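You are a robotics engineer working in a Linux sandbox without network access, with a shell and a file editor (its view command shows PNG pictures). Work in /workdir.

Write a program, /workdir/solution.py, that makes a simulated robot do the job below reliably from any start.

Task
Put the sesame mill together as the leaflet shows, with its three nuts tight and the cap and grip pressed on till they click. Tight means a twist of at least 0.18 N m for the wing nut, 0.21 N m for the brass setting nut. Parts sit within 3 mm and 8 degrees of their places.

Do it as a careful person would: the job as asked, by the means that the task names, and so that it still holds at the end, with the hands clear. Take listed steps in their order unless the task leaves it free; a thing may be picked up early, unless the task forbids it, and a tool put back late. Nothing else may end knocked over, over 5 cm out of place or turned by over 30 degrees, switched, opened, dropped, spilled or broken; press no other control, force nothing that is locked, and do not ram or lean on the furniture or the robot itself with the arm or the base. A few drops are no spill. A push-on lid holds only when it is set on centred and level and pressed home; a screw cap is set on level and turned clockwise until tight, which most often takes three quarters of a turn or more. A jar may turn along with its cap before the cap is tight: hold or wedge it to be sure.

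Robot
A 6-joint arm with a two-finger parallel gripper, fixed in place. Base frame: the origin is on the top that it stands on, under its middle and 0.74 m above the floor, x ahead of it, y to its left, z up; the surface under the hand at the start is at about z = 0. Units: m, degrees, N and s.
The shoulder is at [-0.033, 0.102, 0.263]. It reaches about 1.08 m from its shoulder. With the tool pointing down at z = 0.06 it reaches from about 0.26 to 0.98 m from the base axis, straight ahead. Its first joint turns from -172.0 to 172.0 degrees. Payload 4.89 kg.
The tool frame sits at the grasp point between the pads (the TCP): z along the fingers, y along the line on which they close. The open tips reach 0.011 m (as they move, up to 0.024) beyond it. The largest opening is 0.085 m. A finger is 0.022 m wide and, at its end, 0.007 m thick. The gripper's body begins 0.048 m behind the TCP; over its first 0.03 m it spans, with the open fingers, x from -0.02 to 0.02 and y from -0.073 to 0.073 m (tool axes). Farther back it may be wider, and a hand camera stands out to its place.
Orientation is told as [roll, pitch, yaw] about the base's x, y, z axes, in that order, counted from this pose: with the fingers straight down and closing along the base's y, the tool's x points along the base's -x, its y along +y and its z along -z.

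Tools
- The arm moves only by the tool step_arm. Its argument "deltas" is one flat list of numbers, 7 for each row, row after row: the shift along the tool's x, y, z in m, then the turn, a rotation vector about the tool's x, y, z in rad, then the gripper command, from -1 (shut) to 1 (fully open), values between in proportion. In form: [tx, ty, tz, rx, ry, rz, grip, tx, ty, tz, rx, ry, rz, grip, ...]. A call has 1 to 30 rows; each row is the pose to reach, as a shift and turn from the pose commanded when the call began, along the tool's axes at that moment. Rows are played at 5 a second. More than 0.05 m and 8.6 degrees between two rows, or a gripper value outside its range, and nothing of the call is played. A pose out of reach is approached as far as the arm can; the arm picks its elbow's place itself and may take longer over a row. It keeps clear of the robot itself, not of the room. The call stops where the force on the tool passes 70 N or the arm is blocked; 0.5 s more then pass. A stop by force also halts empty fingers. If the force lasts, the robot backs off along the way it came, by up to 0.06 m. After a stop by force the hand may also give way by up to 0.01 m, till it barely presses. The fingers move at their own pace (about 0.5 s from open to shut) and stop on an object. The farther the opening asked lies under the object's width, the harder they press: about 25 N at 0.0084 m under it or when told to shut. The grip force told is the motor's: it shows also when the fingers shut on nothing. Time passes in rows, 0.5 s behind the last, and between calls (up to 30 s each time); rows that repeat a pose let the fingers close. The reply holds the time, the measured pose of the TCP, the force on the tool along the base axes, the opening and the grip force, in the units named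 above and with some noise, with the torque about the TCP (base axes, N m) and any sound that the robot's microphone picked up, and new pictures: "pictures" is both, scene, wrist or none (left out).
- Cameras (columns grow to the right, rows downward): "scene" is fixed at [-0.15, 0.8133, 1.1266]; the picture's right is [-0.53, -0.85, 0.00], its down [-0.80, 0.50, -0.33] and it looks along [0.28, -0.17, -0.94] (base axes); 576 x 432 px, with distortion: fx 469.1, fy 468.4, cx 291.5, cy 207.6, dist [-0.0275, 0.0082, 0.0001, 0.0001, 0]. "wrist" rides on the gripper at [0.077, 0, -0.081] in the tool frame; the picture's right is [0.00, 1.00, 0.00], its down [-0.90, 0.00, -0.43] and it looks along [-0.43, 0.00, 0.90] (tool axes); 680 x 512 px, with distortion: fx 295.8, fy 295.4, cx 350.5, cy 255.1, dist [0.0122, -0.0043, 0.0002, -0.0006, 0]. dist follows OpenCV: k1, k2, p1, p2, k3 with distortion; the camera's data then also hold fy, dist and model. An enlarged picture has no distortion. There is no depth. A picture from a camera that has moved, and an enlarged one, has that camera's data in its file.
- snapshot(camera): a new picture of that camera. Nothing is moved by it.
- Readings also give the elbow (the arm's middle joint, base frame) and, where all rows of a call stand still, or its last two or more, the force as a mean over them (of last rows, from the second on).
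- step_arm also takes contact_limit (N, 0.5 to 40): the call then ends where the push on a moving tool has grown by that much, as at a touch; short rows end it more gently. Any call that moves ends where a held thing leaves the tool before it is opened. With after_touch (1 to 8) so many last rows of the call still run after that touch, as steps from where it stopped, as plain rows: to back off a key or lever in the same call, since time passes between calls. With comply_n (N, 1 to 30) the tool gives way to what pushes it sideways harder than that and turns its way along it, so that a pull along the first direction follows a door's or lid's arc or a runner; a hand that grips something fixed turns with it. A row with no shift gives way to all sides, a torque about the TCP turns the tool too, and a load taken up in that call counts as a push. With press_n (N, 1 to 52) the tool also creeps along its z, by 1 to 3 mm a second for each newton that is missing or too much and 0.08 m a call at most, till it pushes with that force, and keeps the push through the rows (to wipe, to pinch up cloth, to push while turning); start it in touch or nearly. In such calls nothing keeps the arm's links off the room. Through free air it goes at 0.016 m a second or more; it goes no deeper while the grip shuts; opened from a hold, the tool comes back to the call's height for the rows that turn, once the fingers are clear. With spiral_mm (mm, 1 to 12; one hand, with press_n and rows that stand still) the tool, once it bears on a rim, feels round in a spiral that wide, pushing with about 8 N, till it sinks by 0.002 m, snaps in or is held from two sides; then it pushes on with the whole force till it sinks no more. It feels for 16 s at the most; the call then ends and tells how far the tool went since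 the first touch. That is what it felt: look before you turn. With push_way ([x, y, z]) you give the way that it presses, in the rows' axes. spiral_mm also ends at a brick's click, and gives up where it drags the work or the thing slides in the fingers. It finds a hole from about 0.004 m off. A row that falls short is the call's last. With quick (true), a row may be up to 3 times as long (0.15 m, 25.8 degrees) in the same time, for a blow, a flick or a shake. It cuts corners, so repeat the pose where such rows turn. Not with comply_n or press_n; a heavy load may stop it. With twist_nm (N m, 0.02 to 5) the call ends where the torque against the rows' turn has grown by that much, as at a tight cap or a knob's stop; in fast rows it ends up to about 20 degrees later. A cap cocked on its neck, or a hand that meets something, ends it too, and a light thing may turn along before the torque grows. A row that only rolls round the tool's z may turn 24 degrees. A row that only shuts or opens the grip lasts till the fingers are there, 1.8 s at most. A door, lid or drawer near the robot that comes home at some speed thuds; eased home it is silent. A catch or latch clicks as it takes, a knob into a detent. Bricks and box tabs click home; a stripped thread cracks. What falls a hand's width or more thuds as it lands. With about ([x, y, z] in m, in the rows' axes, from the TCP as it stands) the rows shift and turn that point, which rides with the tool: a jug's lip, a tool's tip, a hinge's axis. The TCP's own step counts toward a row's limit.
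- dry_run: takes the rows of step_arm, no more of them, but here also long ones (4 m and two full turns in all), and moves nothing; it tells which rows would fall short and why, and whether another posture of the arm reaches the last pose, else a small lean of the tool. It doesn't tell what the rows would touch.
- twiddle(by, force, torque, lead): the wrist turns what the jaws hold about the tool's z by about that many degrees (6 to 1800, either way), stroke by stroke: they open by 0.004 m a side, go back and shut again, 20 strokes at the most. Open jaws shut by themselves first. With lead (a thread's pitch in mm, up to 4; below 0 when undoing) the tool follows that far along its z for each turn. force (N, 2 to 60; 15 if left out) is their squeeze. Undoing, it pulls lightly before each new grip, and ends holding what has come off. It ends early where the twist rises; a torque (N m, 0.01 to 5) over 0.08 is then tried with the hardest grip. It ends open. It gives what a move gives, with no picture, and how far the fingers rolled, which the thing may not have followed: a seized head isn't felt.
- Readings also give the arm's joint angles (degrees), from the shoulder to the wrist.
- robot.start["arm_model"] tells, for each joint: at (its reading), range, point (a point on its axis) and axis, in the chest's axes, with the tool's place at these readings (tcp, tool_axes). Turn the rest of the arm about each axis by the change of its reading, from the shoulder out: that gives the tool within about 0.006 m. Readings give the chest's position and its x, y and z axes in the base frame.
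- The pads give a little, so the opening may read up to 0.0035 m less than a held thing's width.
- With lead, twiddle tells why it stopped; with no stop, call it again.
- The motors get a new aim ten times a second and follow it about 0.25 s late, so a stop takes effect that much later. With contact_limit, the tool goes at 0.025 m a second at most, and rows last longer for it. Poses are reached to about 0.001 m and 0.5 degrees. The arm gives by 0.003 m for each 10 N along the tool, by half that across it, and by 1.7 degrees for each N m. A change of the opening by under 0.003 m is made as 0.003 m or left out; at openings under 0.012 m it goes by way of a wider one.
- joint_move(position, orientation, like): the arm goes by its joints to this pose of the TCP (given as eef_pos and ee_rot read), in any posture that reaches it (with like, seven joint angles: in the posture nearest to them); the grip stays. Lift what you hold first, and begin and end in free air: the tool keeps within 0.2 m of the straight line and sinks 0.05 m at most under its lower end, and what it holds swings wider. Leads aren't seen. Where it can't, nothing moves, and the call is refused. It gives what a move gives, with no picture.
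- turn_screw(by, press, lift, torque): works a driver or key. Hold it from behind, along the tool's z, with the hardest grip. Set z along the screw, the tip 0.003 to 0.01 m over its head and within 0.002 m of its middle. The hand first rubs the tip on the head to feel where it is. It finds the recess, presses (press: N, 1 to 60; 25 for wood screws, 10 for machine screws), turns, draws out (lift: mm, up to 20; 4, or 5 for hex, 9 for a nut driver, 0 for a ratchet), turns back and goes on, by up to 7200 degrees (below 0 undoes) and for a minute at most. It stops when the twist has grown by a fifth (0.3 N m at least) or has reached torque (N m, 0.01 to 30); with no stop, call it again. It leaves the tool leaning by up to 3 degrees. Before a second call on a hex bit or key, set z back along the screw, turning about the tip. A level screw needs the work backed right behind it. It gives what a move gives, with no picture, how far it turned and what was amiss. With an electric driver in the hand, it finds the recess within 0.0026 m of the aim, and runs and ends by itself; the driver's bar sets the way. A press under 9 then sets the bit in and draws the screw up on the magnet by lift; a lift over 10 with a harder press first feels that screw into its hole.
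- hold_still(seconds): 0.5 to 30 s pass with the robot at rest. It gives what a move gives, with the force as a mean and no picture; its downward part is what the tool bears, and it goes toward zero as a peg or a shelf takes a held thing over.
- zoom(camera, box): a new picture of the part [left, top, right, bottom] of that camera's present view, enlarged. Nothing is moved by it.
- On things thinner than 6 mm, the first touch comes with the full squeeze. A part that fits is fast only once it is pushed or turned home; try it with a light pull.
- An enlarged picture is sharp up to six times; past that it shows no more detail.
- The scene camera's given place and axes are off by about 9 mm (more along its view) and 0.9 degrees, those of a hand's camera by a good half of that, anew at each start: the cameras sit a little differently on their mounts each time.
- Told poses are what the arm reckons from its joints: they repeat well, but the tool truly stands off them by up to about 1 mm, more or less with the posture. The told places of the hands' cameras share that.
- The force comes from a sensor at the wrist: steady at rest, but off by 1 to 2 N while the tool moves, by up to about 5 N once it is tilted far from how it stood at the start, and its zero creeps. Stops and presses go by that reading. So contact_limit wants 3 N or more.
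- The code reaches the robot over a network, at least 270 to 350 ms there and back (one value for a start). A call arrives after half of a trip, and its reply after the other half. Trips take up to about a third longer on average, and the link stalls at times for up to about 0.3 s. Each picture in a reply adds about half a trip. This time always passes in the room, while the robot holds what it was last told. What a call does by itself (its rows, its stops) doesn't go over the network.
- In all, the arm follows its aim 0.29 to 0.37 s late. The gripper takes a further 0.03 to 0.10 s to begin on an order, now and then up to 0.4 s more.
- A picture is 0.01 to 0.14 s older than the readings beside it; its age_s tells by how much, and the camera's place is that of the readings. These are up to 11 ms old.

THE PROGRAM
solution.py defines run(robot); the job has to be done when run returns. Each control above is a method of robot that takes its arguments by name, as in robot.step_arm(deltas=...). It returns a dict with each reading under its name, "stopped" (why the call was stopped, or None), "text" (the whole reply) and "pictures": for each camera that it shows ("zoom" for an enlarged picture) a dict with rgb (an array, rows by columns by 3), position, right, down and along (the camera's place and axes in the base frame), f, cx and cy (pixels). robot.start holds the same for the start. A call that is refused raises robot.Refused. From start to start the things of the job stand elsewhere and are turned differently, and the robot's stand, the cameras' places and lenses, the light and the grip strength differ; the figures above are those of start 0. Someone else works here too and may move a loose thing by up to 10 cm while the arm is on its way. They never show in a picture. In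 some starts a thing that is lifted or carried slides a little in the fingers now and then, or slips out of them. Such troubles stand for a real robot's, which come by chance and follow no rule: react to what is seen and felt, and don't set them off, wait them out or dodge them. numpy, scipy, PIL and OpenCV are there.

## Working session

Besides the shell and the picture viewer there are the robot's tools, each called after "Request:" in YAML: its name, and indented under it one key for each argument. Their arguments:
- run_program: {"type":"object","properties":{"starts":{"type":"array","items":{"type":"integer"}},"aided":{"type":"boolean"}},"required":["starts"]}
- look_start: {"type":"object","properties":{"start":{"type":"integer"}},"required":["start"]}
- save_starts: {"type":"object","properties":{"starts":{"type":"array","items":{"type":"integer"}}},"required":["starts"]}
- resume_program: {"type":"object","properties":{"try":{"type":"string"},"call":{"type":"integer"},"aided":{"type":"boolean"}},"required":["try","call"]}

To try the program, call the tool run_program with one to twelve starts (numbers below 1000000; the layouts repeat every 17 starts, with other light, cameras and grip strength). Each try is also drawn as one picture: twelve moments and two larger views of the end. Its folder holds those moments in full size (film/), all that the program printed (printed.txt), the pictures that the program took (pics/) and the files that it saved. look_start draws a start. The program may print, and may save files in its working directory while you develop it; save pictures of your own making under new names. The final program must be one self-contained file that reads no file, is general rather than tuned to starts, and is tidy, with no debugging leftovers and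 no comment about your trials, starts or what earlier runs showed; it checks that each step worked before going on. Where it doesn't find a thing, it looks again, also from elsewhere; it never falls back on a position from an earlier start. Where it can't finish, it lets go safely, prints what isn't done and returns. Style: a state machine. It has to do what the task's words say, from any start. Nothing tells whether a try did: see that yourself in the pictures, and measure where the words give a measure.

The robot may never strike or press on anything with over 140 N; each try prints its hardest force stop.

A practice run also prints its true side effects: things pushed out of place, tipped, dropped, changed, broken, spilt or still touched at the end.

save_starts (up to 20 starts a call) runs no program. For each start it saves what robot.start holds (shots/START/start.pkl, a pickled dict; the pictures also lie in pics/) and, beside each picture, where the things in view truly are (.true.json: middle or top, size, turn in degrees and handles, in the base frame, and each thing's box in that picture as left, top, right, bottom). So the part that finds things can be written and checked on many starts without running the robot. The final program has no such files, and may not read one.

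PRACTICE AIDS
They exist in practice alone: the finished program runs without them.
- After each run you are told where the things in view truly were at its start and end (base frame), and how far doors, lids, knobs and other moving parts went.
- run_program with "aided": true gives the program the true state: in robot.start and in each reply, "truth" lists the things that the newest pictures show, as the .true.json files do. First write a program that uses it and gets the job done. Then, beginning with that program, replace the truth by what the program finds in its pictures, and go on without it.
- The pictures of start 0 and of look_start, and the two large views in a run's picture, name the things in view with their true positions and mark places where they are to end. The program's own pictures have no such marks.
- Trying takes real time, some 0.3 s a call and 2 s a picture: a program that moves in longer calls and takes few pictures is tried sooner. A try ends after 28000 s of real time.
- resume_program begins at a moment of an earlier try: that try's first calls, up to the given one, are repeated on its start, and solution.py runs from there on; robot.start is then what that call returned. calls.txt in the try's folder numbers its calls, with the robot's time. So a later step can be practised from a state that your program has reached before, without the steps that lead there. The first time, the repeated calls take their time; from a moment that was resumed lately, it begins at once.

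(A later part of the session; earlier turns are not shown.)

```bash
cd /workdir; cat src/c_arm.py src/d_scene.py
```

```text
# ---------------------------------------------------------------- moving

FIRST_AXIS, SHOULDER_HEIGHT, WRIST_OFFSET = np.array([60.0, 0, 0]), 263.0, 133.7
UPPER_ARM, FOREARM, WRIST_LINK, WRIST_TO_TCP, ARM_RADIUS = 425.0, 392.0, 100.0, 242.0, 60.0
FULL_OPENING, ROLL_LIMIT, TRAVEL_HEIGHT = 85.0, 168.0, 250.0


class Setback(Exception):
    """A step did not go as it should."""


def posture(tool):
    """For a pose of the tool: the first joint, the last joint, and the way from the shoulder to the wrist."""
    wrist = tool[:3, 3] - WRIST_TO_TCP * tool[:3, 2] - FIRST_AXIS
    first = bearing(wrist) - np.degrees(np.arcsin(min(WRIST_OFFSET / length(wrist[:2]), 1)))
    across = heading(first + 90)
    outward = np.cross(tool[:3, 2], across)
    outward /= length(outward) + 1e-9
    roll = np.degrees(np.arctan2(tool[:3, 1] @ outward, -tool[:3, 0] @ outward))
    return first, roll, wrist - WRIST_LINK * outward - WRIST_OFFSET * across - SHOULDER_HEIGHT * UP


def wrist_roll(start, goal):
    """About how far the tool rolls between two poses, going the way round that the last joint allows."""
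    (first0, roll0, _), (first1, roll1, _) = posture(start), posture(goal)
    return roll1 - roll0 - wrap(first1 - first0)


def upper_arm_rise(way):
    """The upper arm's angle over the level, for this way from the shoulder to the wrist."""
    stretch = length(way)
    bend = (UPPER_ARM ** 2 + stretch ** 2 - FOREARM ** 2) / (2 * UPPER_ARM * stretch)
    return np.arcsin(way[2] / stretch) + np.arccos(np.clip(bend, -1, 1))


def reach_error(tool):
    """0 where the arm has room for this pose; 1 where it is too far out, -1 where it is too near the robot."""
    first, _, way = posture(tool)
    if length(way) > UPPER_ARM + FOREARM - 12:
        return 1
    return -1 if way @ heading(first) < 0 or length(way) < 163 or np.degrees(upper_arm_rise(way)) > 103 else 0


def forearm(tool):
    """Points along the middle of the forearm and the wrist's housings, for this pose of the tool."""
    first, _, way = posture(tool)
    shoulder, rise, across = FIRST_AXIS + SHOULDER_HEIGHT * UP, upper_arm_rise(way), heading(first + 90)
    elbow, end = shoulder + UPPER_ARM * (np.cos(rise) * heading(first) + np.sin(rise) * UP), shoulder + way
    bend, wrist = end + WRIST_OFFSET * across, carry(tool, (0, 0, -WRIST_TO_TCP))
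    return np.vstack([np.linspace(elbow, end, 14), np.linspace(end - 30 * across, bend, 6), np.linspace(bend, wrist, 4)])


def reachable(tool):
    return reach_error(tool) == 0 and abs(posture(tool)[1]) < ROLL_LIMIT


def within_reach(tool):
    """The pose, moved toward or away from the robot until the arm has room to spare."""
    outward = heading(bearing(tool[:3, 3] - FIRST_AXIS))
    for _ in range(60):
        error = reach_error(shift(*(10 * outward)) @ tool) + reach_error(shift(*(-10 * outward)) @ tool)
        if not error:
            break
        tool = shift(*(-5 * np.sign(error) * outward)) @ tool
    return tool


def hand_at(position, yaw, lean=0.0, toward=0.0):
    """The tool with its fingers down, or leaning so that they point toward that bearing."""
    return shift(*position) @ turn(*(heading(toward - 90) * lean)) @ turn(z=yaw) @ FINGERS_DOWN


class Arm:
    """The robot's controls, with the commanded pose kept track of."""

    def __init__(self, robot):
        self.robot, self.mount, self.clicks = robot, CAMERA_MOUNT, 0
        self._read(robot.start)
        self.aim, self.opening, self.exact = self.pose, self.gap, False

    def _read(self, reply):
        self.reply, self.stopped = reply, reply['stopped']
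        self.pose = shift(*np.multiply(reply['eef_pos'], 1000))
        self.pose[:3, :3] = Rotation.from_euler('xyz', reply['ee_rot'], degrees=True).as_matrix()
        self.pose = self.pose @ FINGERS_DOWN
        self.gap = reply['finger_gap'] * 1000
        self.force, self.twist = np.array(reply['contact_force']), -self.pose[:3, 2] @ reply['torque']
        self.clicks += sum(line.startswith('heard') and ('snap' in line or 'click' in line)
                           for line in reply['text'].splitlines())

    def _deltas(self, poses, openings):
        deltas = []
        for pose, opening in zip(poses, openings):
            step = inverse(self.aim) @ pose
            deltas += [*step[:3, 3] / 1000, *np.radians(turn_vector(step)),
                       np.clip(2 * opening / FULL_OPENING - 1, -1, 1)]
        return [float(value) for value in deltas]

    def play(self, poses, openings=None, **options):
        """One call through these poses; tells whether it ran to its end."""
        openings = [self.opening] * len(poses) if openings is None else openings
        self._read(self.robot.step_arm(deltas=self._deltas(poses, openings), **options))
        self.opening = openings[-1]
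        fell_short = 'out of reach' in self.reply['text']
        if fell_short or 'press_n' in options:
            self.aim = self.pose
        else:
            self.aim = poses[-1] if self.stopped is None else self._nearest([self.aim, *poses])
        ended = self.stopped is None and not fell_short
        self.exact &= ended and 'press_n' not in options
        return ended

    def _nearest(self, poses):
        """The place on the way through these poses that the tool has got to."""
        way = [start @ shift(*(part * step[:3, 3])) @ turn(*(part * turn_vector(step)))
               for start, step in ((start, inverse(start) @ end) for start, end in zip(poses, poses[1:]))
               for part in np.linspace(0, 1, 25)]
        return min(way, key=lambda pose: np.sum(((pose - self.pose) * (57, 57, 57, 1)) ** 2))

    def route(self, start, goal, step):
        """Poses on the straight way to goal."""
        swing = np.cross(start[:3, 2], goal[:3, 2])
        swing *= np.degrees(np.arctan2(length(swing), start[:3, 2] @ goal[:3, 2])) / (length(swing) + 1e-12)
        expected = wrist_roll(start, goal)
        roll = expected + wrap(yaw_of(inverse(turn(*swing) @ start) @ goal) - expected)
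        way = goal[:3, 3] - start[:3, 3]
        only_rolls = length(way) < 0.01 and length(swing) < 0.01
        turning = np.hypot(roll, length(swing)) / (20 if only_rolls else 8)
        count = int(np.ceil(max(length(way) / step, turning, 1)))
        origin = shift(*-start[:3, 3]) @ start
        return [shift(*(start[:3, 3] + way * part)) @ turn(*(swing * part)) @ origin @ turn(z=roll * part)
                for part in np.arange(1, count + 1) / count]

    def move(self, *goals, opening=None, step=45.0, rest=0, **options):
        """Goes through the goals on straight lines; tells whether it got there."""
        poses, start = [], self.aim
        for goal in goals:
            poses, start = poses + self.route(start, goal, step), goal
        poses += [start] * rest
        if opening is not None:
            self.opening = opening
        calls = -(-len(poses) // 30)
        size = -(-len(poses) // calls)
        return all(self.play(poses[first:first + size], **options) for first in range(0, len(poses), size))

    def go(self, *goals, **options):
        """A move through free air."""
        if not self.move(*goals, **options):
            raise Setback('the arm was stopped on its way: ' + str(self.stopped or 'out of reach'))

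    def can_go(self, *goals):
        """Asks the robot whether it can follow the straight lines through these goals."""
        poses, start = [], self.aim
        for goal in goals:
            way = self.route(start, goal, 45.0)
            poses, start = poses + way[:0:-8][::-1] + way[:len(way) == 1], goal
        return 'fall short' not in self.robot.dry_run(deltas=self._deltas(poses, [self.opening] * len(poses)))['text']

    def sync(self):
        """In free air: makes the commanded pose exactly known again after a stop."""
        if not self.exact:
            angles = Rotation.from_matrix((self.aim @ FINGERS_DOWN)[:3, :3]).as_euler('xyz', degrees=True)
            self._read(self.robot.joint_move(position=(self.aim[:3, 3] / 1000).tolist(), orientation=angles.tolist(),
                                             like=self.reply['joint angles']))
            self.exact = self.stopped is None

    def land(self, goal):
        """Comes to rest at goal; the joints stick in short moves, so a miss is mended by a new run-up."""
        self.go(goal, rest=2)
        for attempt in range(3):
            if apart(self.pose, goal) < 0.5:
                return
            aside = shift(*(heading(bearing(goal[:3, 3] - FIRST_AXIS) + 60 + 120 * attempt) * 7 + 3 * UP)) @ goal
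            self.go(aside, aside, goal, rest=3)

    def wait(self, seconds=0.5):
        self._read(self.robot.hold_still(seconds=seconds))

    def set_opening(self, opening):
        self.play([self.aim] * 2, [opening] * 2)

    def look(self, point=None, radius=None):
        """A picture of what lies within radius of point; of the camera's whole field if they are left out."""
        low, high = np.zeros(2), CAMERA_SIZE
        if point is not None:
            local = carry(inverse(self.pose @ self.mount), point)
            depth = max(local[2], 30.0)
            half = np.minimum(max(CAMERA_FOCAL * radius / depth, 43) * CAMERA_SIZE / CAMERA_SIZE[1], CAMERA_SIZE / 2)
            middle = np.clip(local[:2] / depth * CAMERA_FOCAL + CAMERA_CENTRE, half, CAMERA_SIZE - half)
            low, high = middle - half, middle + half
        reply = self.robot.zoom(camera='wrist', box=[int(value) for value in (*low, *high)])
        return View(reply['pictures']['zoom'], self.pose[:3, 3], self.gap, self.mount)


# ---------------------------------------------------------------- the bench

def green_spots(rgb, camera, focal, centre):
    """Where on the table the large green patches of a picture lie, the largest first."""
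    red, green, blue = cv2.split(cv2.GaussianBlur(rgb, (0, 0), 1).astype(np.float32) + 4)
    mask = ((green > 1.3 * red) & (green > 1.03 * blue)).astype(np.uint8)
    _, _, stats, middles = cv2.connectedComponentsWithStats(cv2.morphologyEx(mask, cv2.MORPH_OPEN, np.ones((3, 3))))
    spots = []
    for area, middle in sorted(zip(stats[1:, cv2.CC_STAT_AREA], map(tuple, middles[1:])), reverse=True):
        ray = camera[:3, :3] @ (*((middle - centre) / focal), 1)
        depth = (35 - camera[2, 3]) / min(ray[2], -1e-3)
        spot = camera[:3, 3] + depth * ray
        if area * (depth / focal) ** 2 > 2500 and 250 < length(spot[:2]) < 1000:
            spots.append(spot)
    return spots


def calibrate(views, mill):
    """The mill's pose and the camera's true mount, from pictures of the mill at different turns of the wrist."""
    marks = np.array([(x, y, DECK_TOP) for x in (-45, 55) for y in (-80, 80)])
    pixels = [view.project(carry(fit_upright([view], MILL, mill, 24, (-3, 0, 3), rise=5)[0], marks)) for view in views]
    leeway = np.array([20, 20, 0.02, 5, 6, 6, 6, 1, 1, 1])

    def model(n):
        return shift(*n[:3]) @ mill @ turn(z=n[3]), CAMERA_MOUNT @ shift(*n[4:7]) @ turn(*n[7:])

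    def residuals(n):
        pose, mount = model(n)
        return np.r_[np.ravel([view.project(carry(pose, marks), mount) - seen for view, seen in zip(views, pixels)]),
                     n / leeway]

    rough = least_squares(residuals, np.zeros(10), loss='soft_l1', f_scale=2).x
    for view in views:
        view.mount = model(rough)[1]
    numbers, share = refine(views, MILL, lambda n: model(rough + n), leeway, (2.5, 1.5, 0.8, 0.6))
    return *model(rough + numbers), share


def leaflet_shape():
    """A board that leans back; its frame lies at the middle of its front edge."""
    shape = Shape(3.0)
    for z in range(0, 265, 15):
        shape.block(z / 2, 193, -210, 210, z, z + 15)
    return shape


LEAFLET = leaflet_shape()


def find_leaflet(view, mill, table_tint):
    """Where the leaflet stands behind the mill: the place with paper within its outline and wood round it."""
    rim = [(y, 8) for y in range(-195, 196, 15)] + [(y, z) for y in (-202, 202) for z in range(15, 90, 10)]
    within = np.array([(0.6 * z, y, z) for y, z in rim])
    without = np.array([(-8, y, 0) if z == 8 else (0.6 * z, y * 1.1, z) for y, z in rim])
    shifts = np.stack(np.meshgrid(np.arange(70, 300, 6), np.arange(-240, 240, 8), 0), -1).reshape(-1, 1, 3)

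    def paper(points, yaw):
        tints = view.tints(carry(mill, carry(turn(z=yaw), points) + shifts)) - table_tint
        return np.nan_to_num(np.clip((tints[..., 1] - tints[..., 0]) / 0.22 - 1, -1, 1)).sum(1)

    yaws = np.arange(-20, 21, 2)
    scores = np.array([paper(within, yaw) - paper(without, yaw) for yaw in yaws])
    turned, shifted = np.unravel_index(scores.argmax(), scores.shape)
    return mill @ upright(*shifts[shifted, 0], yaws[turned])


class Bench:
    """What is known of where things are, and the looking that finds it out."""

    def __init__(self, arm, parts):
        self.arm, self.parts = arm, parts
        self.mill = self.leaflet = self.table_tint = None

    def solids(self, but=None):
        return [(MILL, self.mill)] + [(part.shape, part.pose) for part in self.parts
                                      if part is not but and part.pose is not None]

    def cloud(self, but=None):
        """Points on all that the hand must not touch."""
        slope = [(z / 2 - 6, y, z) for y in range(-220, 221, 10) for z in range(0, 271, 10)]
        return np.vstack([carry(self.leaflet, slope)] + [carry(pose, shape.cloud) for shape, pose in self.solids(but)])

    def way_out(self, part):
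        """The level shift that takes a part clear of the deck's overhang."""
        x, y, _ = carry(inverse(self.mill) @ part.pose, part.shape.cloud).T
        under = np.max(DECK_SIDE + 6 - np.abs(y[np.abs(x - 4) < 59]), initial=0.0)
        return self.mill[:3, 1] * np.sign(y.mean()) * (under if under < 40 else 0.0)

    def confirm(self, part):
        """Measures a loose part from near by; tells whether it stands about where it was."""
        view = self.arm.look(part.middle(), part.radius + 12)
        turns = (-4, 0, 4) if part.shape.period else (0,)
        pose, share = fit_upright([view], part.shape, part.pose, 6, turns, self.solids(but=part))
        DEBUG('confirm', part, view, part.pose, pose, (pose - part.pose)[:3, 3], share)
        if share > part.least_share:
            part.pose = pose
        return share > part.least_share

    def rise(self, height=TRAVEL_HEIGHT):
        """The commanded pose, raised to this height if it is lower."""
        return within_reach(shift(z=max(height - self.arm.aim[2, 3], 0)) @ self.arm.aim)

    def look_down(self, point, yaw, height, radius=None):
        """A picture of a place on the table from high above it, or from as near there as the arm gets."""
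        stand = within_reach(hand_at((*point[:2], height), yaw))
        while abs(posture(stand)[1]) > ROLL_LIMIT - 10:
            stand = stand @ turn(z=20)
        self.arm.go(self.rise(), stand, opening=FULL_OPENING, rest=2)
        return self.arm.look(None if radius is None else point, radius)

    def mill_guesses(self):
        """Places where the mill may be: what the fixed camera shows first, then all round the robot."""
        picture = self.arm.robot.snapshot(camera='scene')['pictures']['scene']
        yield from green_spots(picture['rgb'], camera_pose(picture), picture['f'],
                               np.array([picture['cx'], picture['cy']]))[:3]
        for angle in (0, 35, -35, 70, -70):
            self.arm.go(self.rise(380))
            view = self.look_down(heading(bearing(self.arm.pose[:3, 3]) + angle) * 550, 0, 380)
            yield from green_spots(view.rgb, view.camera, view.focal, view.centre)[:2]

    def find_mill(self):
        for guess in self.mill_guesses():
            self.arm.go(self.rise(340))
            view = self.look_down(guess, bearing(guess) - 60, 340, 230)
            plan = Plan([view], shift(*guess[:2]), (-260, 260), (-260, 260), 2.0)
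            for pose, _ in plan.matches(MILL, 2):
                pose, share = fit_upright([view], MILL, pose, 6, (-2, 0, 2), rise=8)
                if share > 0.5 and self.measure_mill(shift(z=-pose[2, 3]) @ pose):
                    return
        raise Setback('the mill is not to be seen')

    def measure_mill(self, mill):
        middle, views = carry(mill, (-15, 0, 60)), []
        above = carry(mill, (0, 0, 235))
        straight = posture(hand_at(above, 0))[0]
        offsets = {150: (0, 0, 0), 90: (-50, 70, 0), 30: (-70, 0, 0), -30: (0, 0, -50), -90: (-50, -70, 0), -150: (0, 0, 0)}
        stands = [hand_at(above, straight + angle) @ shift(*offset) for angle, offset in offsets.items()]
        stands.append(hand_at(carry(mill, (-110, 0, 230)), yaw_of(mill), 25, yaw_of(mill)))
        for stand in stands:
            self.arm.go(stand, rest=3)
            views.append(self.arm.look(middle, 100))
        self.mill, self.arm.mount, share = calibrate(views, mill)
        return share > 0.6

    def survey(self, yaw=0.0):
        """Finds the leaflet and all loose parts, in pictures of the whole table round the mill."""
        places = [(-170, -310), (80, -310), (80, -105), (80, 105), (80, 310), (-170, 310), (-170, 105), (-170, -105)]
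        yaw += yaw_of(self.mill)
        views = [self.look_down(carry(self.mill, (*place, 0)), yaw, 300, 175) for place in places]
        if self.leaflet is None:
            table = np.stack(np.meshgrid(np.arange(-280, 90, 10), np.arange(-400, 400, 10), 0), -1).reshape(-1, 3)
            self.table_tint = median_tint(views, carry(self.mill, table))
            view = self.look_down(carry(self.mill, (130, 0, 0)), yaw, 380)
            self.leaflet = find_leaflet(view, self.mill, self.table_tint)
        loose = [part for part in self.parts if not part.mounted]
        for part in loose:
            part.pose = None
        self.locate(loose, Plan(views, self.mill, (-380, 300), (-520, 520)))

    def search(self, part, middle):
        """Looks for one part round a place on the table, from two sides."""
        part.pose = None
        yaw = posture(hand_at((*middle[:2], 300), 0))[0]
        views = [self.look_down(middle, yaw + side, 300, 175) for side in (-45, 45)]
        self.locate([part], Plan(views, shift(*middle[:2]), (-190, 190), (-190, 190)))

    def locate(self, wanted, plan):
        """Gives each wanted part, the large ones first, the free place where its edges and colour match best."""
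        for part in sorted(wanted, key=lambda part: -part.radius):
            solids, found = self.solids(), []
            for pose, score in plan.matches(part.shape, 8, plan.outside([(LEAFLET, self.leaflet), *solids])):
                middle = part.middle(pose)
                views = sorted(plan.views, key=lambda view: length(view.project(middle) - view.size / 2))[:3]
                views = [view for view in views if view.frames(view.project(middle))]
                tint = median_tint(views, carry(pose, part.shape.body)) if views else None
                if views and (tint is None or colour_of(tint - self.table_tint) == part.colour):
                    pose, share = fit_upright(views, part.shape, pose, part.radius / 10,
                                              (-2, 0, 2) if part.shape.period else (0,), solids)
                    found.append((share * score, share, pose))
            _, share, pose = max(found, key=lambda match: match[0], default=(0, 0, None))
            DEBUG_FOUND(part, found)
            if share > 0.55:
                part.pose = pose

    def face_mill(self, side):
        """Goes to where the camera sees the mill aslant from the front, this far to its left."""
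        yaw = yaw_of(self.mill)
        stand = hand_at(carry(self.mill, (-110, side, 215)), yaw, 25, yaw)
        if apart(self.arm.aim, stand) > 1:
            self.arm.go(self.rise(215), stand, opening=FULL_OPENING, rest=3)

    def off_seat(self, part, seat):
        """Measures how far a part in the mill is from its seat, along the way it goes in; None if it isn't there."""
        self.face_mill(part.seat[1, 3])
        way = -self.mill[:3, 0] if part.kind == 'drawer' else UP
        view = self.arm.look(part.middle(seat) + 6 * way, part.radius + 14)
        solids = self.solids(but=part)
        poses = [shift(*(way * off)) @ seat @ stance for stance in part.stances for off in np.arange(-1, 20, 0.7)]
        pose = max(poses, key=lambda pose: edge_score(view, part.shape, pose, solids))

        def model(n):
            return shift(*(n[:3] + way * n[3])) @ pose @ turn(z=n[4]), None

        numbers, share = refine([view], part.shape, model, (0.1, 0.1, 0.1, 1.0, 5 if part.shape.period else 0.01),
                                solids=solids)
        pose = model(numbers)[0]
        DEBUG('seated', part, view, seat, pose, np.r_[(pose - seat)[:3, 3], yaw_of(inverse(seat) @ pose)], share)
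        if share < part.least_share:
            return None
        part.pose = pose
        return (pose - seat)[:3, 3] @ way
```

```bash
cd /workdir; cat src/e_parts.py src/f_hand.py
```

```text
# ---------------------------------------------------------------- the parts

ANY_SIDE, BY_THE_SIDES, BY_THE_ENDS = range(0, 360, 15), (90, 270), (0, 180)
OFF_THE_FLATS = [angle + half for angle in range(-45, 46, 15) for half in (0, 180)]


class Hold(NamedTuple):
    """A way to grip a part: tool is in the part's frame, width lies between the pads, a low cost is better."""
    tool: np.ndarray
    width: float
    cost: float

    @property
    def opening(self):
        return max(self.width + 11, 16)


def holds(width, floor, sides, leans=(0,), spot=(0, 0), cost=0.0):
    """Holds that close on a spot of a part from these sides, with no corner of a finger lower than floor.

    A lean over 0 raises the camera's side of the hand. Earlier leans are better.
    """
    def tips(lean):
        height = floor + 9 * np.sin(np.radians(abs(lean))) + abs(lean) / 25
        return shift(-lean / 12, 0, height) @ FINGERS_DOWN @ turn(y=lean)

    return [Hold(shift(*spot) @ turn(z=side - 90) @ tips(lean) @ shift(z=-tip_reach(width)), width, cost + 3 * rank)
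            for rank, lean in enumerate(leans) for side in sides]


def drawer_holds():
    by_the_box = [holds(52, 12, BY_THE_SIDES, (0, 15), (x, 0), abs(x) / 10) for x in (0, -15, 15, 28)]
    by_a_wall = [holds(4, 22, BY_THE_SIDES, (0, 15), (x, y), 6 + abs(x) / 10) for x in (0, -25) for y in (-24, 24)]
    return sum(by_the_box + by_a_wall, holds(14, 16, BY_THE_SIDES, (0, 15), (-61, 0), 8))


def hopper_holds():
    """They pinch its sloping wall."""
    return [Hold(turn(z=side) @ shift(32, 0, 20) @ turn(y=45) @ turn(z=half) @ FINGERS_DOWN @ shift(z=-tip_reach(2)), 3, 0)
            for side in ANY_SIDE for half in (-90, 90)]


def ring_holds(width, leans):
    """Low holds, and high ones for a ring that stands against the mill's plate."""
    return holds(width, 1.5, ANY_SIDE, leans) + holds(width, PLATE_TOP + 0.5, ANY_SIDE, (0, -10, 10), cost=15)


HOLDS = {
    'drawer': drawer_holds(),
    'bush': ring_holds(16, (30, 0, -20)),
    'disc': holds(56, 1.3, OFF_THE_FLATS, (30, 0, -20)) + holds(50, 1.3, BY_THE_SIDES, (0, -20), cost=4),
    'runner': holds(20, 35, ANY_SIDE, (0, 20, -20)),
    'housing': holds(44, 32.5, ANY_SIDE, (30, 0, -20)),
    'spacer': ring_holds(16, (0, 15, 26, -20)),
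    'wing nut': holds(14, 2, BY_THE_SIDES, (0, 15, -15, 26)) + holds(34, 10, BY_THE_ENDS, (0, 15, -15), cost=12),
    'hopper': hopper_holds(),
    'crank': (holds(28, 1.5, BY_THE_SIDES, (0, 15, -15)) + holds(14, 1.5, BY_THE_SIDES, (0, 15, -15), (32, 0), 9)
              + holds(14, 1.5, BY_THE_SIDES, (0, 15, -15), (46, 0), 12)),
    'collar': holds(22, 1.3, ANY_SIDE, (0, 15, -15, 26, -26)),
    'nut': ring_holds(32, (0, 15, -15, -26)),
    'cap': ring_holds(16, (0, 15, -15, -26)),
    'grip': holds(27, 14, ANY_SIDE, (0, 15, -15, 26, -26))}
COLOURS = {'drawer': 'wood', 'grip': 'wood', 'bush': 'brass', 'nut': 'brass', 'housing': 'red', 'cap': 'red',
           'collar': 'blue'}
# The share of its edges that a close picture of a part has to show; wood and bright metal have soft ones.
LEAST_SHARES = {'drawer': 0.33, 'grip': 0.33, 'hopper': 0.33, 'crank': 0.38}


class Thread(NamedTuple):
    pitch: float
    travel: float  # how far over its seat the nut first takes the thread
    tight: float  # the twist in N m that it is given


THREADS = {'wing nut': Thread(1.0, 6.0, 0.31), 'nut': Thread(1.25, 7.5, 0.33)}
SNAP_TRAVEL = {'cap': 1.0, 'grip': 1.4}
# The ways in which a part may stand turned on its seat; the crank droops till its nut is tight.
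STANCES = {'wing nut': [turn(z=angle) for angle in range(-90, 90, 6)],
           'runner': [turn(z=angle) for angle in range(-30, 30, 5)],
           'crank': [turn(y=angle) for angle in range(0, 7, 2)]}


class Part:
    """One part: where it belongs in the mill's frame, and where it is now in the base frame."""

    def __init__(self, name, kind, seat, entry):
        self.name, self.kind, self.seat = name, kind, seat
        self.entry = entry  # height of its foot where it first meets the mill
        self.shape, self.holds, self.colour = SHAPES[kind], HOLDS[kind], COLOURS.get(kind, 'grey')
        self.thread = THREADS.get(kind)
        self.travel = self.thread.travel if self.thread else SNAP_TRAVEL.get(kind, 0.0)
        self.stances = STANCES.get(kind, [turn()])
        self.height = self.shape.bounds[1][2]
        self.least_share = LEAST_SHARES.get(kind, 0.48)
        self.pose, self.setbacks = None, 0
        self.mounted, self.fastened, self.done = False, not self.travel, False

    def middle(self, pose=None):
        return carry(self.pose if pose is None else pose, np.mean(self.shape.bounds, 0))

    @property
    def radius(self):
        return length(np.subtract(*self.shape.bounds)) / 2


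def leaflet_order():
    left, right = shift(y=STUD_OFFSET), shift(y=-STUD_OFFSET)
    return [
        Part('drawer', 'drawer', shift(z=PLATE_TOP), PLATE_TOP + 15),
        Part('brass bush', 'bush', shift(z=DECK_TOP), AXLE_TOP),
        Part('lower disc', 'disc', upright(0, 0, DECK_TOP, 90), AXLE_TOP),
        Part('runner', 'runner', upright(0, 0, 67, 91), AXLE_TOP),
        Part('housing', 'housing', upright(0, 0, DECK_TOP, 90), AXLE_TOP),
        Part('first spacer', 'spacer', right @ shift(z=62), STUD_TOP),
        Part('second spacer', 'spacer', left @ shift(z=62), STUD_TOP),
        Part('first wing nut', 'wing nut', right @ shift(z=74), STUD_TOP),
        Part('second wing nut', 'wing nut', left @ shift(z=74), STUD_TOP),
        Part('hopper', 'hopper', shift(z=86), AXLE_TOP),
        Part('crank', 'crank', upright(0, 0, 122, -90), AXLE_TOP),
        Part('blue collar', 'collar', shift(z=134), AXLE_TOP),
        Part('brass setting nut', 'nut', shift(z=142), AXLE_TOP),
        Part('axle cap', 'cap', shift(z=160), AXLE_TOP),
        Part('crank grip', 'grip', shift(0, -CRANK_THROW, 134), 146.0)]


# ---------------------------------------------------------------- picking and placing

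SHUT, HOVER = 0.0, 55.0


def raised(pose, height):
    return shift(z=height) @ pose


def clearance(tool, gap, cloud):
    return hand_shape(round(gap)).distance(carry(inverse(tool), cloud))


def twins(pose, period):
    """The poses in which a part with this period looks the same as in this one."""
    return [pose @ turn(z=angle) for angle in range(0, 360, period or 15)]


def way(start, goal, level=False):
    """Waypoints from one pose in free air to another, over everything on the table; level keeps a held part so."""
    def climb(pose):
        reach = length((pose[:3, 3] - FIRST_AXIS)[:2])
        inward = heading(bearing(pose[:3, 3] - FIRST_AXIS)) * (np.clip(reach, 500, 720) - reach)
        return [within_reach(raised(pose, max(115 - pose[2, 3], 0))),
                shift(*inward) @ raised(pose, max(TRAVEL_HEIGHT - pose[2, 3], 0))]

    up, down = climb(start), climb(goal)[::-1]
    swing = -wrist_roll(up[-1], down[0])
    swing += wrap(yaw_of(goal @ inverse(start)) - swing)
    parts = np.linspace(0, 1, int(abs(swing) / 23.5) + 2)[1:-1] if level else []
    across = [within_reach(shift(*((1 - part) * up[-1] + part * down[0])[:3, 3]) @ turn(z=swing * part)
                           @ shift(*-start[:3, 3]) @ start) for part in parts]
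    return [*up, *across, *down, goal]


def room(tool, gap, cloud):
    """How clear hand and arm stay on the way down to this pose; below 0 where it can't get there."""
    if not (reachable(tool) and reachable(raised(tool, HOVER)) and abs(posture(tool)[1]) < ROLL_LIMIT - 6):
        return -1.0
    near = cloud[length(cloud[:, :2] - tool[:2, 3]) < 290]
    by_the_arm = cdist(forearm(tool), cloud[cloud[:, 2] > 45]).min() - ARM_RADIUS
    return min(by_the_arm, *(clearance(raised(tool, height), gap, near) for height in (0, 20, 45)))


def best_seat(seats, held, gap, cloud):
    """Of these poses for a held part, the one that leaves the hand most room, and that room."""
    tools = [seat @ inverse(held) for seat in seats]
    rooms = [room(tool, gap, cloud) for tool in tools]
    best = np.argmax([min(free, 8) - abs(posture(tool)[1]) / 200 for free, tool in zip(rooms, tools)])
    return seats[best], rooms[best]


def approach(part, tool):
    """Poses from over a part down to the hold; the hopper's wall is met along its slope."""
    near = tool @ shift(z=-22) if part.kind == 'hopper' else raised(tool, 15)
    return [raised(near, HOVER - 15), near, tool]


class Hand:
    """Takes parts up and brings them to their places."""

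    def __init__(self, arm, bench):
        self.arm, self.bench = arm, bench
        self.hold = self.held = None  # how the part is gripped, and its pose in the tool frame

    def travel(self, goal, **options):
        self.arm.sync()
        self.arm.go(*way(self.arm.aim, goal, level=self.hold is not None), rest=2, **options)

    def plan_hold(self, part, seats=None):
        """The best hold for taking the part up, and for setting it on one of seats(hold); None if there is none."""
        cloud, ranked = self.bench.cloud(but=part), []
        for hold in part.holds:
            tool = part.pose @ hold.tool
            free = room(tool, hold.opening, cloud)
            if free > 0.5:
                ranked.append((hold.cost - min(free, 12) + abs(posture(tool)[1]) / 100, hold))
        for _, hold in sorted(ranked, key=lambda entry: entry[0]):
            tool = part.pose @ hold.tool
            if ((seats is None or best_seat(seats(hold), inverse(hold.tool), hold.opening, cloud)[1] > 0.5)
                    and self.arm.can_go(*way(self.arm.aim, approach(part, tool)[0]), tool)):
                return hold
        return None

    def pick(self, part, hold):
        """Takes the part up after a last look at it; tells whether it was still there."""
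        arm = self.arm
        self.travel(approach(part, part.pose @ hold.tool)[0], opening=hold.opening)
        if not self.bench.confirm(part):
            return False
        if not arm.move(*approach(part, part.pose @ hold.tool), step=8, contact_limit=7, rest=2):
            raise Setback(f'the fingers met something beside the {part.name}')
        self.hold, self.held = hold, inverse(arm.pose) @ part.pose
        self.held[1, 3] = inverse(hold.tool)[1, 3]
        arm.set_opening(SHUT)
        if not self.holding():
            raise Setback(f'the {part.name} is not between the pads')
        loose = raised(arm.aim, 4)
        clear = shift(*self.bench.way_out(part)) @ loose
        arm.go(loose, clear, raised(clear, 12), step=8)
        return True

    def holding(self):
        return self.hold is not None and self.hold.width - 2.5 < self.arm.gap < self.hold.width + 2

    def inspect(self, part):
        """Looks how the part sits between the pads; tells whether it still sits as it was taken."""
        view = self.arm.look(part.middle(self.arm.pose @ self.held), part.radius + 8)
        pose, across = view.tool @ self.held, view.tool[:3, 1]
        along = np.cross(across, UP)
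        along /= length(along)
        pivot = carry(view.tool, (0, 0, tip_reach(self.hold.width) - 4))

        def model(n):
            tilted = shift(*pivot) @ turn(*(across * n[3] + UP * n[4])) @ shift(*-pivot)
            return shift(*(along * n[0] + across * n[1] + UP * n[2])) @ tilted @ pose, None

        numbers, share = refine([view], part.shape, model, (1.0, 0.3, 0.1, 0.3, 1.0 if part.shape.period else 0.01))
        DEBUG('inspect', part, view, pose, model(numbers)[0], numbers, share)
        self.held = inverse(view.tool) @ model(numbers)[0]
        return share > part.least_share and abs(numbers[0]) < (2.5 if part.kind == 'hopper' else 1.2)

    def bring(self, part, goal):
        """Carries the part to this pose in free air."""
        self.travel(goal @ inverse(self.held))
        if not (self.holding() and self.inspect(part)):
            raise Setback(f'the {part.name} has moved in the fingers')
        self.arm.land(goal @ inverse(self.held))

    def height_over(self, seat):
        return (self.arm.pose @ self.held)[2, 3] - seat[2, 3]

    def lower(self, seat, limit=10):
        """Lowers the held part toward seat till it bears; tells how far over seat it then is."""
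        self.arm.move(raised(self.arm.aim, -self.height_over(seat) - 2.5), step=5, contact_limit=limit, rest=1)
        return self.height_over(seat)

    def insert(self, part, seat):
        """Lowers the held part onto seat; where it bears on a rim, it feels round for the way in."""
        arm = self.arm
        for twist in (0, 4, -8, 4):
            if self.lower(seat) < 2:
                return
            if twist and part.shape.period:
                axis = shift(*seat[:3, 3])
                arm.move(axis @ turn(z=twist) @ inverse(axis) @ raised(arm.aim, 1), rest=1)
            arm.play([arm.aim] * 2, press_n=8, spiral_mm=3, push_way=(-arm.aim[2, :3]).tolist())
            DEBUG_NOTE('spiral', part.name, round(self.height_over(seat), 1), arm.reply['text'])
        if self.lower(seat) > 2:
            raise Setback(f'the {part.name} does not go down')

    def release(self, part, height):
        """Lets go and rises till the TCP is this high."""
        part.pose = self.arm.pose @ self.held
        self.arm.set_opening(self.hold.opening)
        self.hold = self.held = None
        away = approach(part, self.arm.aim)[1]
        self.arm.go(away, step=8)
        self.arm.go(within_reach(raised(away, max(height - away[2, 3], 0))), step=25)

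    def set_down(self, part):
        """Stands the held part on a free place of the table, turned as it will be in the mill."""
        bench, arm = self.bench, self.arm
        cloud = bench.cloud(but=part)
        places = [bench.mill @ shift(x, y, -part.seat[2, 3]) @ shift(*-part.seat[:2, 3]) @ part.seat
                  for x in range(-220, 41, 20) for y in range(-280, 241, 20)]
        places.sort(key=lambda place: apart(place, arm.pose) / 20
                    - min(length(cloud[:, :2] - part.middle(place)[:2]).min() - part.radius, 60))
        held = inverse(self.hold.tool)
        for place in places:
            seat, free = best_seat(twins(place, part.shape.period), held, self.hold.opening, cloud)
            if free > 5:
                break
        self.travel(raised(seat, 25) @ inverse(held))
        arm.move(raised(arm.aim, -45), step=5, contact_limit=5)
        self.release(part, 120)
        part.pose = seat
```

```bash
cd /workdir; cat src/g_fit.py src/h_job.py; cat dev_base.py
```

```text
# ---------------------------------------------------------------- fastening

def slide_in(hand, seat):
    """Sets the held drawer on the plate and slides it in as far as seat."""
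    arm, start = hand.arm, hand.arm.pose @ hand.held
    arm.move(raised(arm.aim, 0.5 - hand.height_over(seat)), step=5, contact_limit=7, rest=1)
    if not arm.move(shift(*(seat - start)[:2, 3]) @ arm.aim, step=5, contact_limit=9, rest=1):
        raise Setback('the drawer does not enter its slot')
    hand.lower(seat, 5)


def push_home(hand, drawer):
    """Pushes the drawer to its stop, with a finger on either side of its handle."""
    arm, mill = hand.arm, hand.bench.mill

    def behind(x):
        return mill @ shift(x - 58.3, 0, PLATE_TOP + 17) @ FINGERS_DOWN @ turn(y=-20) @ shift(z=-tip_reach(22))

    start = behind((inverse(mill) @ drawer.pose)[0, 3] - 10)
    hand.travel(raised(start, 50), opening=22)
    if not arm.move(start, step=6, contact_limit=7):
        raise Setback('the fingers met something behind the drawer')
    arm.move(behind(6), step=5, contact_limit=12)
    arm.go(behind(-30), raised(behind(-30), 60), step=15)


def screw(hand, nut, seat):
    """Runs a nut down its thread stroke by stroke, and tightens it."""
    arm, thread, winged = hand.arm, nut.thread, nut.kind == 'wing nut'
    width, foot, yaw = nut.holds[0].width, max(nut.pose[2, 3], seat[2, 3]), yaw_of(nut.pose)
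    lean, stroke = (7, 180) if winged else (0, 300)  # leaning keeps the knuckles off the axle

    def stand(yaw):
        toward_axle = bearing((hand.bench.mill - seat)[:3, 3])
        return hand_at((*seat[:2, 3], foot + 7), yaw, lean, toward_axle) @ shift(z=4 - tip_reach(width))

    def wound_back():
        """The place to grip from which the wrist has far to roll; a wing nut is taken between its wings."""
        if winged:
            return min(stand(yaw), stand(yaw + 180), key=lambda tool: abs(posture(tool)[1] + 75))
        return stand(posture(stand(0))[0] + 152)

    def roll(by, per_row, **options):
        parts = np.linspace(0, 1, int(np.ceil(by / per_row)) + 1)[1:]
        return arm.play([arm.aim @ shift(z=thread.pitch * by * part / 360) @ turn(z=by * part)
                         for part in (*parts, 1)], **options)

    def grip():
        """Takes the nut, and tells the twist that the hand reads when it is free."""
        arm.sync()
        arm.move(wound_back(), step=7, contact_limit=8, rest=1)
        idle = arm.twist
        arm.set_opening(SHUT)
        if abs(arm.gap - width) > 2.5:
            raise Setback(f'the {nut.name} is not between the pads')
        return idle

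    def let_go():
        arm.set_opening(width + 10)
        lift = 20 * winged
        arm.go(raised(arm.aim, lift), raised(wound_back(), lift), rest=1)

    hand.travel(raised(wound_back(), 25), opening=width + 10)
    for _ in range(int((nut.travel + 3) / thread.pitch * 360 / stroke) + 3):
        grip()
        begun = posture(arm.pose)[1]
        snug = not roll(min(stroke, ROLL_LIMIT - 3 - begun), 12, twist_nm=0.09)
        foot = max(foot - thread.pitch * (posture(arm.pose)[1] - begun) / 360, seat[2, 3])
        yaw = yaw_of(arm.pose @ FINGERS_DOWN)
        let_go()
        if snug:
            break
    idle, twists = grip(), []
    while len(twists) < 36 and max(twists, default=0) < thread.tight:
        roll(3, 3)
        twists.append(arm.twist - idle)
    DEBUG_NOTE('tighten', nut.name, _, round(foot, 1), np.round(twists, 2), arm.gap)
    arm.set_opening(width + 12)
    arm.go(raised(arm.aim, 30), step=10)
    return max(twists)


def press(hand, part, seat):
    """Presses on a part with the shut fingertips, harder and harder till it clicks or the push is at its limit."""
    arm, clicks = hand.arm, hand.arm.clicks
    top = part.pose[2, 3] + part.height
    over = hand_at((*seat[:2, 3], top + 6), yaw_of(hand.bench.mill)) @ shift(z=-tip_reach(SHUT))
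    hand.travel(over, opening=SHUT)
    idle = arm.force[2]
    arm.move(raised(over, seat[2, 3] + part.height - top - 12), step=3, contact_limit=4)
    for _ in range(20):
        if arm.force[2] - idle > 52 or arm.clicks > clicks:
            break
        arm.play([raised(arm.aim, -2)] * 2)
    DEBUG_NOTE('press', part.name, round(arm.force[2] - idle), arm.clicks - clicks, round(arm.pose[2, 3] - tip_reach(0), 1))
    arm.go(raised(over, 20), step=8)


# ---------------------------------------------------------------- the job

class Job:
    """The state machine: each state is a method that returns the next state, or None at the end."""

    MOST_SETBACKS = 8

    def __init__(self, robot):
        self.refusal = robot.Refused
        self.arm = Arm(robot)
        self.bench = Bench(self.arm, leaflet_order())
        self.hand = Hand(self.arm, self.bench)
        self.part = self.bench.parts[0]
        self.last_seen, self.clicks = None, 0

    def run(self, state=None):
        state = state or self.find_mill
        while state is not None:
            DEBUG_STATE(self, state)
            try:
                state = state()
            except (Setback, self.refusal) as setback:
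                print(f'{self.part.name}: {setback}')
                self.part.setbacks += 1
                state = self.recover if self.part.setbacks <= self.MOST_SETBACKS else self.give_up

    def seat(self, part):
        """Where the part belongs; the crank follows the runner's hexagon, and the grip the crank's pin."""
        seat, poses = self.bench.mill @ part.seat, {other.kind: other.pose for other in self.bench.parts}
        if part.kind == 'crank':
            return seat @ turn(z=wrap(yaw_of(inverse(seat) @ poses['runner']), 60))
        if part.kind == 'grip':
            return upright(*(self.bench.mill[:3, 3] + heading(yaw_of(poses['crank'])) * CRANK_THROW)[:2], seat[2, 3])
        return seat

    def drop_offs(self, hold):
        """The poses in which the hand may let go of the part, if it has it in this hold."""
        part = self.part
        if part.kind == 'drawer':
            return [self.seat(part) @ shift(x=-74 - hold.tool[0, 3])]
        return twins(raised(self.seat(part), part.travel), 0 if part.thread else part.shape.period)

    def find_mill(self):
        self.bench.find_mill()
        return self.survey

    def survey(self):
        self.bench.survey()
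        return self.choose

    def choose(self):
        waiting = [part for part in self.bench.parts if not part.done]
        if not waiting:
            return self.finish
        self.part, self.last_seen, self.clicks = waiting[0], None, self.arm.clicks
        if self.part.kind == 'grip':
            return self.measure_crank
        return self.find if self.part.pose is None else self.take

    def measure_crank(self):
        """The crank droops till its nut is tight, so its pin is measured only now, from above."""
        bench = self.bench
        crank = next(part for part in bench.parts if part.kind == 'crank')
        seat, yaw = bench.mill @ crank.seat, yaw_of(bench.mill)
        self.hand.travel(hand_at(carry(bench.mill, (0, -45, 235)), yaw), opening=FULL_OPENING)
        view = self.arm.look(crank.middle(seat), crank.radius + 8)
        pose, share = fit_upright([view], crank.shape, seat, 1, range(-30, 31, 2), bench.solids(but=crank))
        DEBUG('crank', crank, view, seat, pose, np.r_[(pose - seat)[:3, 3], yaw_of(inverse(seat) @ pose)], share)
        if share > 0.4:
            crank.pose = pose
        return self.find if self.part.pose is None else self.take

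    def find(self):
        """Looks for the part round its last known place, then in the mill, then on the whole table."""
        part, bench = self.part, self.bench
        part.pose, part.mounted = None, False
        if self.last_seen is not None:
            bench.search(part, self.last_seen)
        if part.pose is None and bench.off_seat(part, self.seat(part)) is not None:
            part.mounted = True
            return self.check
        if part.pose is None:
            bench.survey(yaw=(40, -40, 90, 0)[part.setbacks % 4])
        if part.pose is None:
            raise Setback('it is not to be seen')
        return self.take

    def take(self):
        part, hand = self.part, self.hand
        self.last_seen = part.middle()
        hold = hand.plan_hold(part, self.drop_offs)
        spare = None if hold else hand.plan_hold(part)
        if not (hold or spare):
            raise Setback('the fingers have no room round it')
        if not hand.pick(part, hold or spare):
            raise Setback('it is no longer where it was')
        if spare:
            raise Setback('it has to be moved to get a better hold on it')
        return self.put

    def put(self):
        part, hand = self.part, self.hand
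        seat, _ = best_seat(self.drop_offs(hand.hold), hand.held, hand.hold.opening, self.bench.cloud(but=part))
        if part.kind == 'drawer':
            hand.bring(part, self.seat(part) @ shift(-106, 0, 20))
            slide_in(hand, seat)
        else:
            hand.bring(part, raised(seat, part.entry + 5 - seat[2, 3]))
            hand.insert(part, seat)
        part.mounted = True
        hand.release(part, 215)
        return self.push if part.kind == 'drawer' else self.check

    def check(self):
        """Looks at the part in the mill, and goes on to what it still needs."""
        part = self.part
        off = self.bench.off_seat(part, self.seat(part))
        if off is None:
            part.mounted = False
            raise Setback('it is not in its place')
        if part.kind == 'drawer' and off > 2:
            return self.push
        if off < part.travel + 3 and not part.fastened:
            return self.tighten if part.thread else self.press_on
        if off > 3:
            part.mounted = False
            raise Setback(f'it stands {off:.0f} mm over its seat')
        part.done = True
        return self.choose

    def push(self):
        push_home(self.hand, self.part)
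        return self.check

    def tighten(self):
        part = self.part
        part.fastened = screw(self.hand, part, self.seat(part)) > 0.26
        if not part.fastened:
            raise Setback('it is not tight yet')
        return self.check

    def press_on(self):
        part = self.part
        press(self.hand, part, self.seat(part))
        part.fastened = self.arm.clicks > self.clicks
        if not part.fastened:
            raise Setback('it has not clicked')
        return self.check

    def free_hand(self):
        """Lets go of a held part where it is safe, and lifts the hand clear."""
        part, hand, arm = self.part, self.hand, self.arm
        arm.wait()
        if hand.holding():
            now = arm.pose @ hand.held
            if now[2, 3] < part.entry - 6 and apart(now, self.seat(part)) < 5:
                part.mounted = True
                hand.release(part, 215)
            else:
                hand.set_down(part)
                self.last_seen = part.middle()
        else:
            if hand.hold is not None:
                self.last_seen, hand.hold = arm.pose[:3, 3], None
            arm.set_opening(min(max(arm.opening, arm.gap + 10), FULL_OPENING))
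            arm.move(raised(arm.aim, 15), step=8)
        arm.move(self.bench.rise(), step=25)

    def recover(self):
        self.free_hand()
        if self.bench.table_tint is None:
            return self.find_mill
        return self.check if self.part.mounted else self.find

    def give_up(self):
        try:
            self.free_hand()
        except (Setback, self.refusal) as setback:
            print(f'The hand could not be cleared: {setback}')
        print('Not done:', ', '.join(part.name for part in self.bench.parts if not part.done))

    def finish(self):
        self.arm.move(self.bench.rise(300), opening=FULL_OPENING)
        print('The mill is together.')


def run(robot):
    Job(robot).run()

import pickle, time, os, json
np.set_printoptions(suppress=True,precision=2,linewidth=250)
KIND={'meal drawer':'drawer','short brass bush':'bush','lower grinding disc':'disc','mill runner':'runner','mill housing':'housing','white spacer':'spacer','wing nut':'wing nut','steel hopper':'hopper','mill crank':'crank','blue collar':'collar','brass setting nut':'nut','axle cap':'cap','crank grip':'grip'}
def true_pose(t):
    k=KIND[t['name']]; c=np.array(t['centre'])*1000; p=upright(c[0],c[1],0,t['yaw'])
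    if k=='drawer': p=p@turn(z=90)@shift(x=12)
    if k=='crank': p=p@shift(x=-34.3)
    return k,p
def vdump(v): return dict(rgb=cv2.imencode('.png',v.rgb)[1],gap=v.gap,mount=v.mount,focal=v.focal,centre=v.centre,tool=v.tool)
LOG=[]; RB=[None]; LF=open('log.txt','w')
def log(*a): print(RB[0].n if RB[0] else '',*a,file=LF,flush=True)
def overlay(view,shape,poses):
    im=view.rgb[...,::-1].copy()
    for po,col in zip(poses,((0,255,255),(255,0,255))):
        p,n=view.edges(shape,po)
        for q in view.project(carry(po,p)): cv2.circle(im,(int(round(q[0])),int(round(q[1]))),1,col,-1)
    return im
def tr(kind):
    return ['%s t%s y%s z%s'%(np.round(np.multiply(t['centre'],1000)).astype(int),t['tilt'],t['yaw'],t['foot_top_z']) for t in RB[0].last if KIND.get(t['name'])==kind]
def DEBUG(tag,part,view,before,after,numbers,share):
    log(' ',tag,part.name,np.round(numbers,2),round(share,2),*(['| est',np.round(part.middle(after),1),'true',*tr(part.kind)] if RB[0].last else []))
    name='d%03d_%s_%s'%(RB[0].n,tag,part.kind.replace(' ',''))
    cv2.imwrite(name+'.jpg',overlay(view,part.shape,(before,after)))
    pickle.dump(dict(view=vdump(view),kind=part.kind,before=before,after=after,tag=tag,truth=RB[0].last,share=share,numbers=numbers),open(name+'.pkl','wb'))
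def DEBUG_FOUND(part,found): log('  found',part.name,' '.join('%.2f/%.2f'%m[:2]+str(np.round(m[2][:2,3])) for m in sorted(found,key=lambda m:-m[0])[:2]))
def extra(text): return [l[:200] for l in text.split('\n') if l.split(':')[0] not in ('time','eef_pos','ee_rot','contact_force','torque','finger_gap','gripper_force','joint angles','elbow','chest position','chest axes','mean force') and not l.startswith('joints allow')]
def DEBUG_NOTE(*a): log(' ',*[extra(x) if isinstance(x,str) and 'eef_pos' in x else x for x in a])
def DEBUG_STATE(job,state):
    log('STATE',state.__name__,job.part.name,'t=%.0f'%job.arm.reply['time'])
    rb=job.arm.robot; job.arm.robot=None; ref=job.refusal; job.refusal=None; rep=job.arm.reply; job.arm.reply={k:v for k,v in rep.items() if k!='pictures'}
    strip=lambda o,no=():{k:v for k,v in vars(o).items() if k not in no}
    d=dict(n=rb.n,state=state.__name__,arm=strip(job.arm),bench=strip(job.bench,('arm','parts')),hand=dict(held=job.hand.held,hold=job.hand.hold and tuple(job.hand.hold)),
           parts=[{k:getattr(p,k) for k in('pose','setbacks','mounted','fastened','done')} for p in job.bench.parts],part=job.bench.parts.index(job.part),job=strip(job,('arm','bench','hand','part','refusal')))
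    os.makedirs('st',exist_ok=True); pickle.dump(d,open('st/%d.pkl'%rb.n,'wb')); job.arm.robot=rb; job.refusal=ref; job.arm.reply=rep
class Rb:
    def __init__(s,robot,n=0): s.r=robot; s.n=n; s.last=[]; s.f=open('replies.txt','w'); RB[0]=s; s.Refused=robot.Refused
    def __getattr__(s,name):
        a=getattr(s.r,name)
        if not callable(a): return a
        def f(**k):
            s.n+=1; r=a(**k)
            s.f.write('%d %s %s\n   %s\n'%(s.n,name,{x:(y if x!='deltas' else len(y)//7) for x,y in k.items()},r['text'].replace('\n',' | ')[:1100])); s.f.flush()
            if r.get('pictures'): s.last=r.get('truth') or []
            for l in extra(r['text']):
                if name!='dry_run' and name!='zoom' and name!='snapshot' and not l.startswith(('stopped in row',)) or ('stopped' in l and 'as much as was asked' not in l and 'torque grew' not in l): log('    >',name,l)
            return r
        return f
_locate=Bench.locate
def locate(self,wanted,plan):
    pickle.dump(dict(views=[vdump(v) for v in plan.views],mill=self.mill,tint=self.table_tint,leaflet=self.leaflet,origin=plan.origin,wanted=[p.name for p in wanted],poses=[p.pose for p in self.parts]),open('plan%03d.pkl'%RB[0].n,'wb'))
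    _locate(self,wanted,plan)
Bench.locate=locate
_print=print
def restore(robot,run,n):
    d=pickle.load(open('/workdir/runs/%s/st/%d.pkl'%(run,n),'rb')); rb=Rb(robot,n)
    job=Job.__new__(Job); job.refusal=robot.Refused; job.arm=Arm.__new__(Arm); vars(job.arm).update(d['arm']); job.arm.robot=rb
    job.bench=Bench(job.arm,leaflet_order()); vars(job.bench).update(d['bench']); job.hand=Hand(job.arm,job.bench)
    job.hand.held=d['hand']['held']; job.hand.hold=d['hand']['hold'] and Hold(*d['hand']['hold'])
    for p,v in zip(job.bench.parts,d['parts']): vars(p).update(v)
    job.part=job.bench.parts[d['part']]; vars(job).update(d['job'])
    return job,getattr(job,d['state'])
def run(robot):
    Job(Rb(robot)).run()
```

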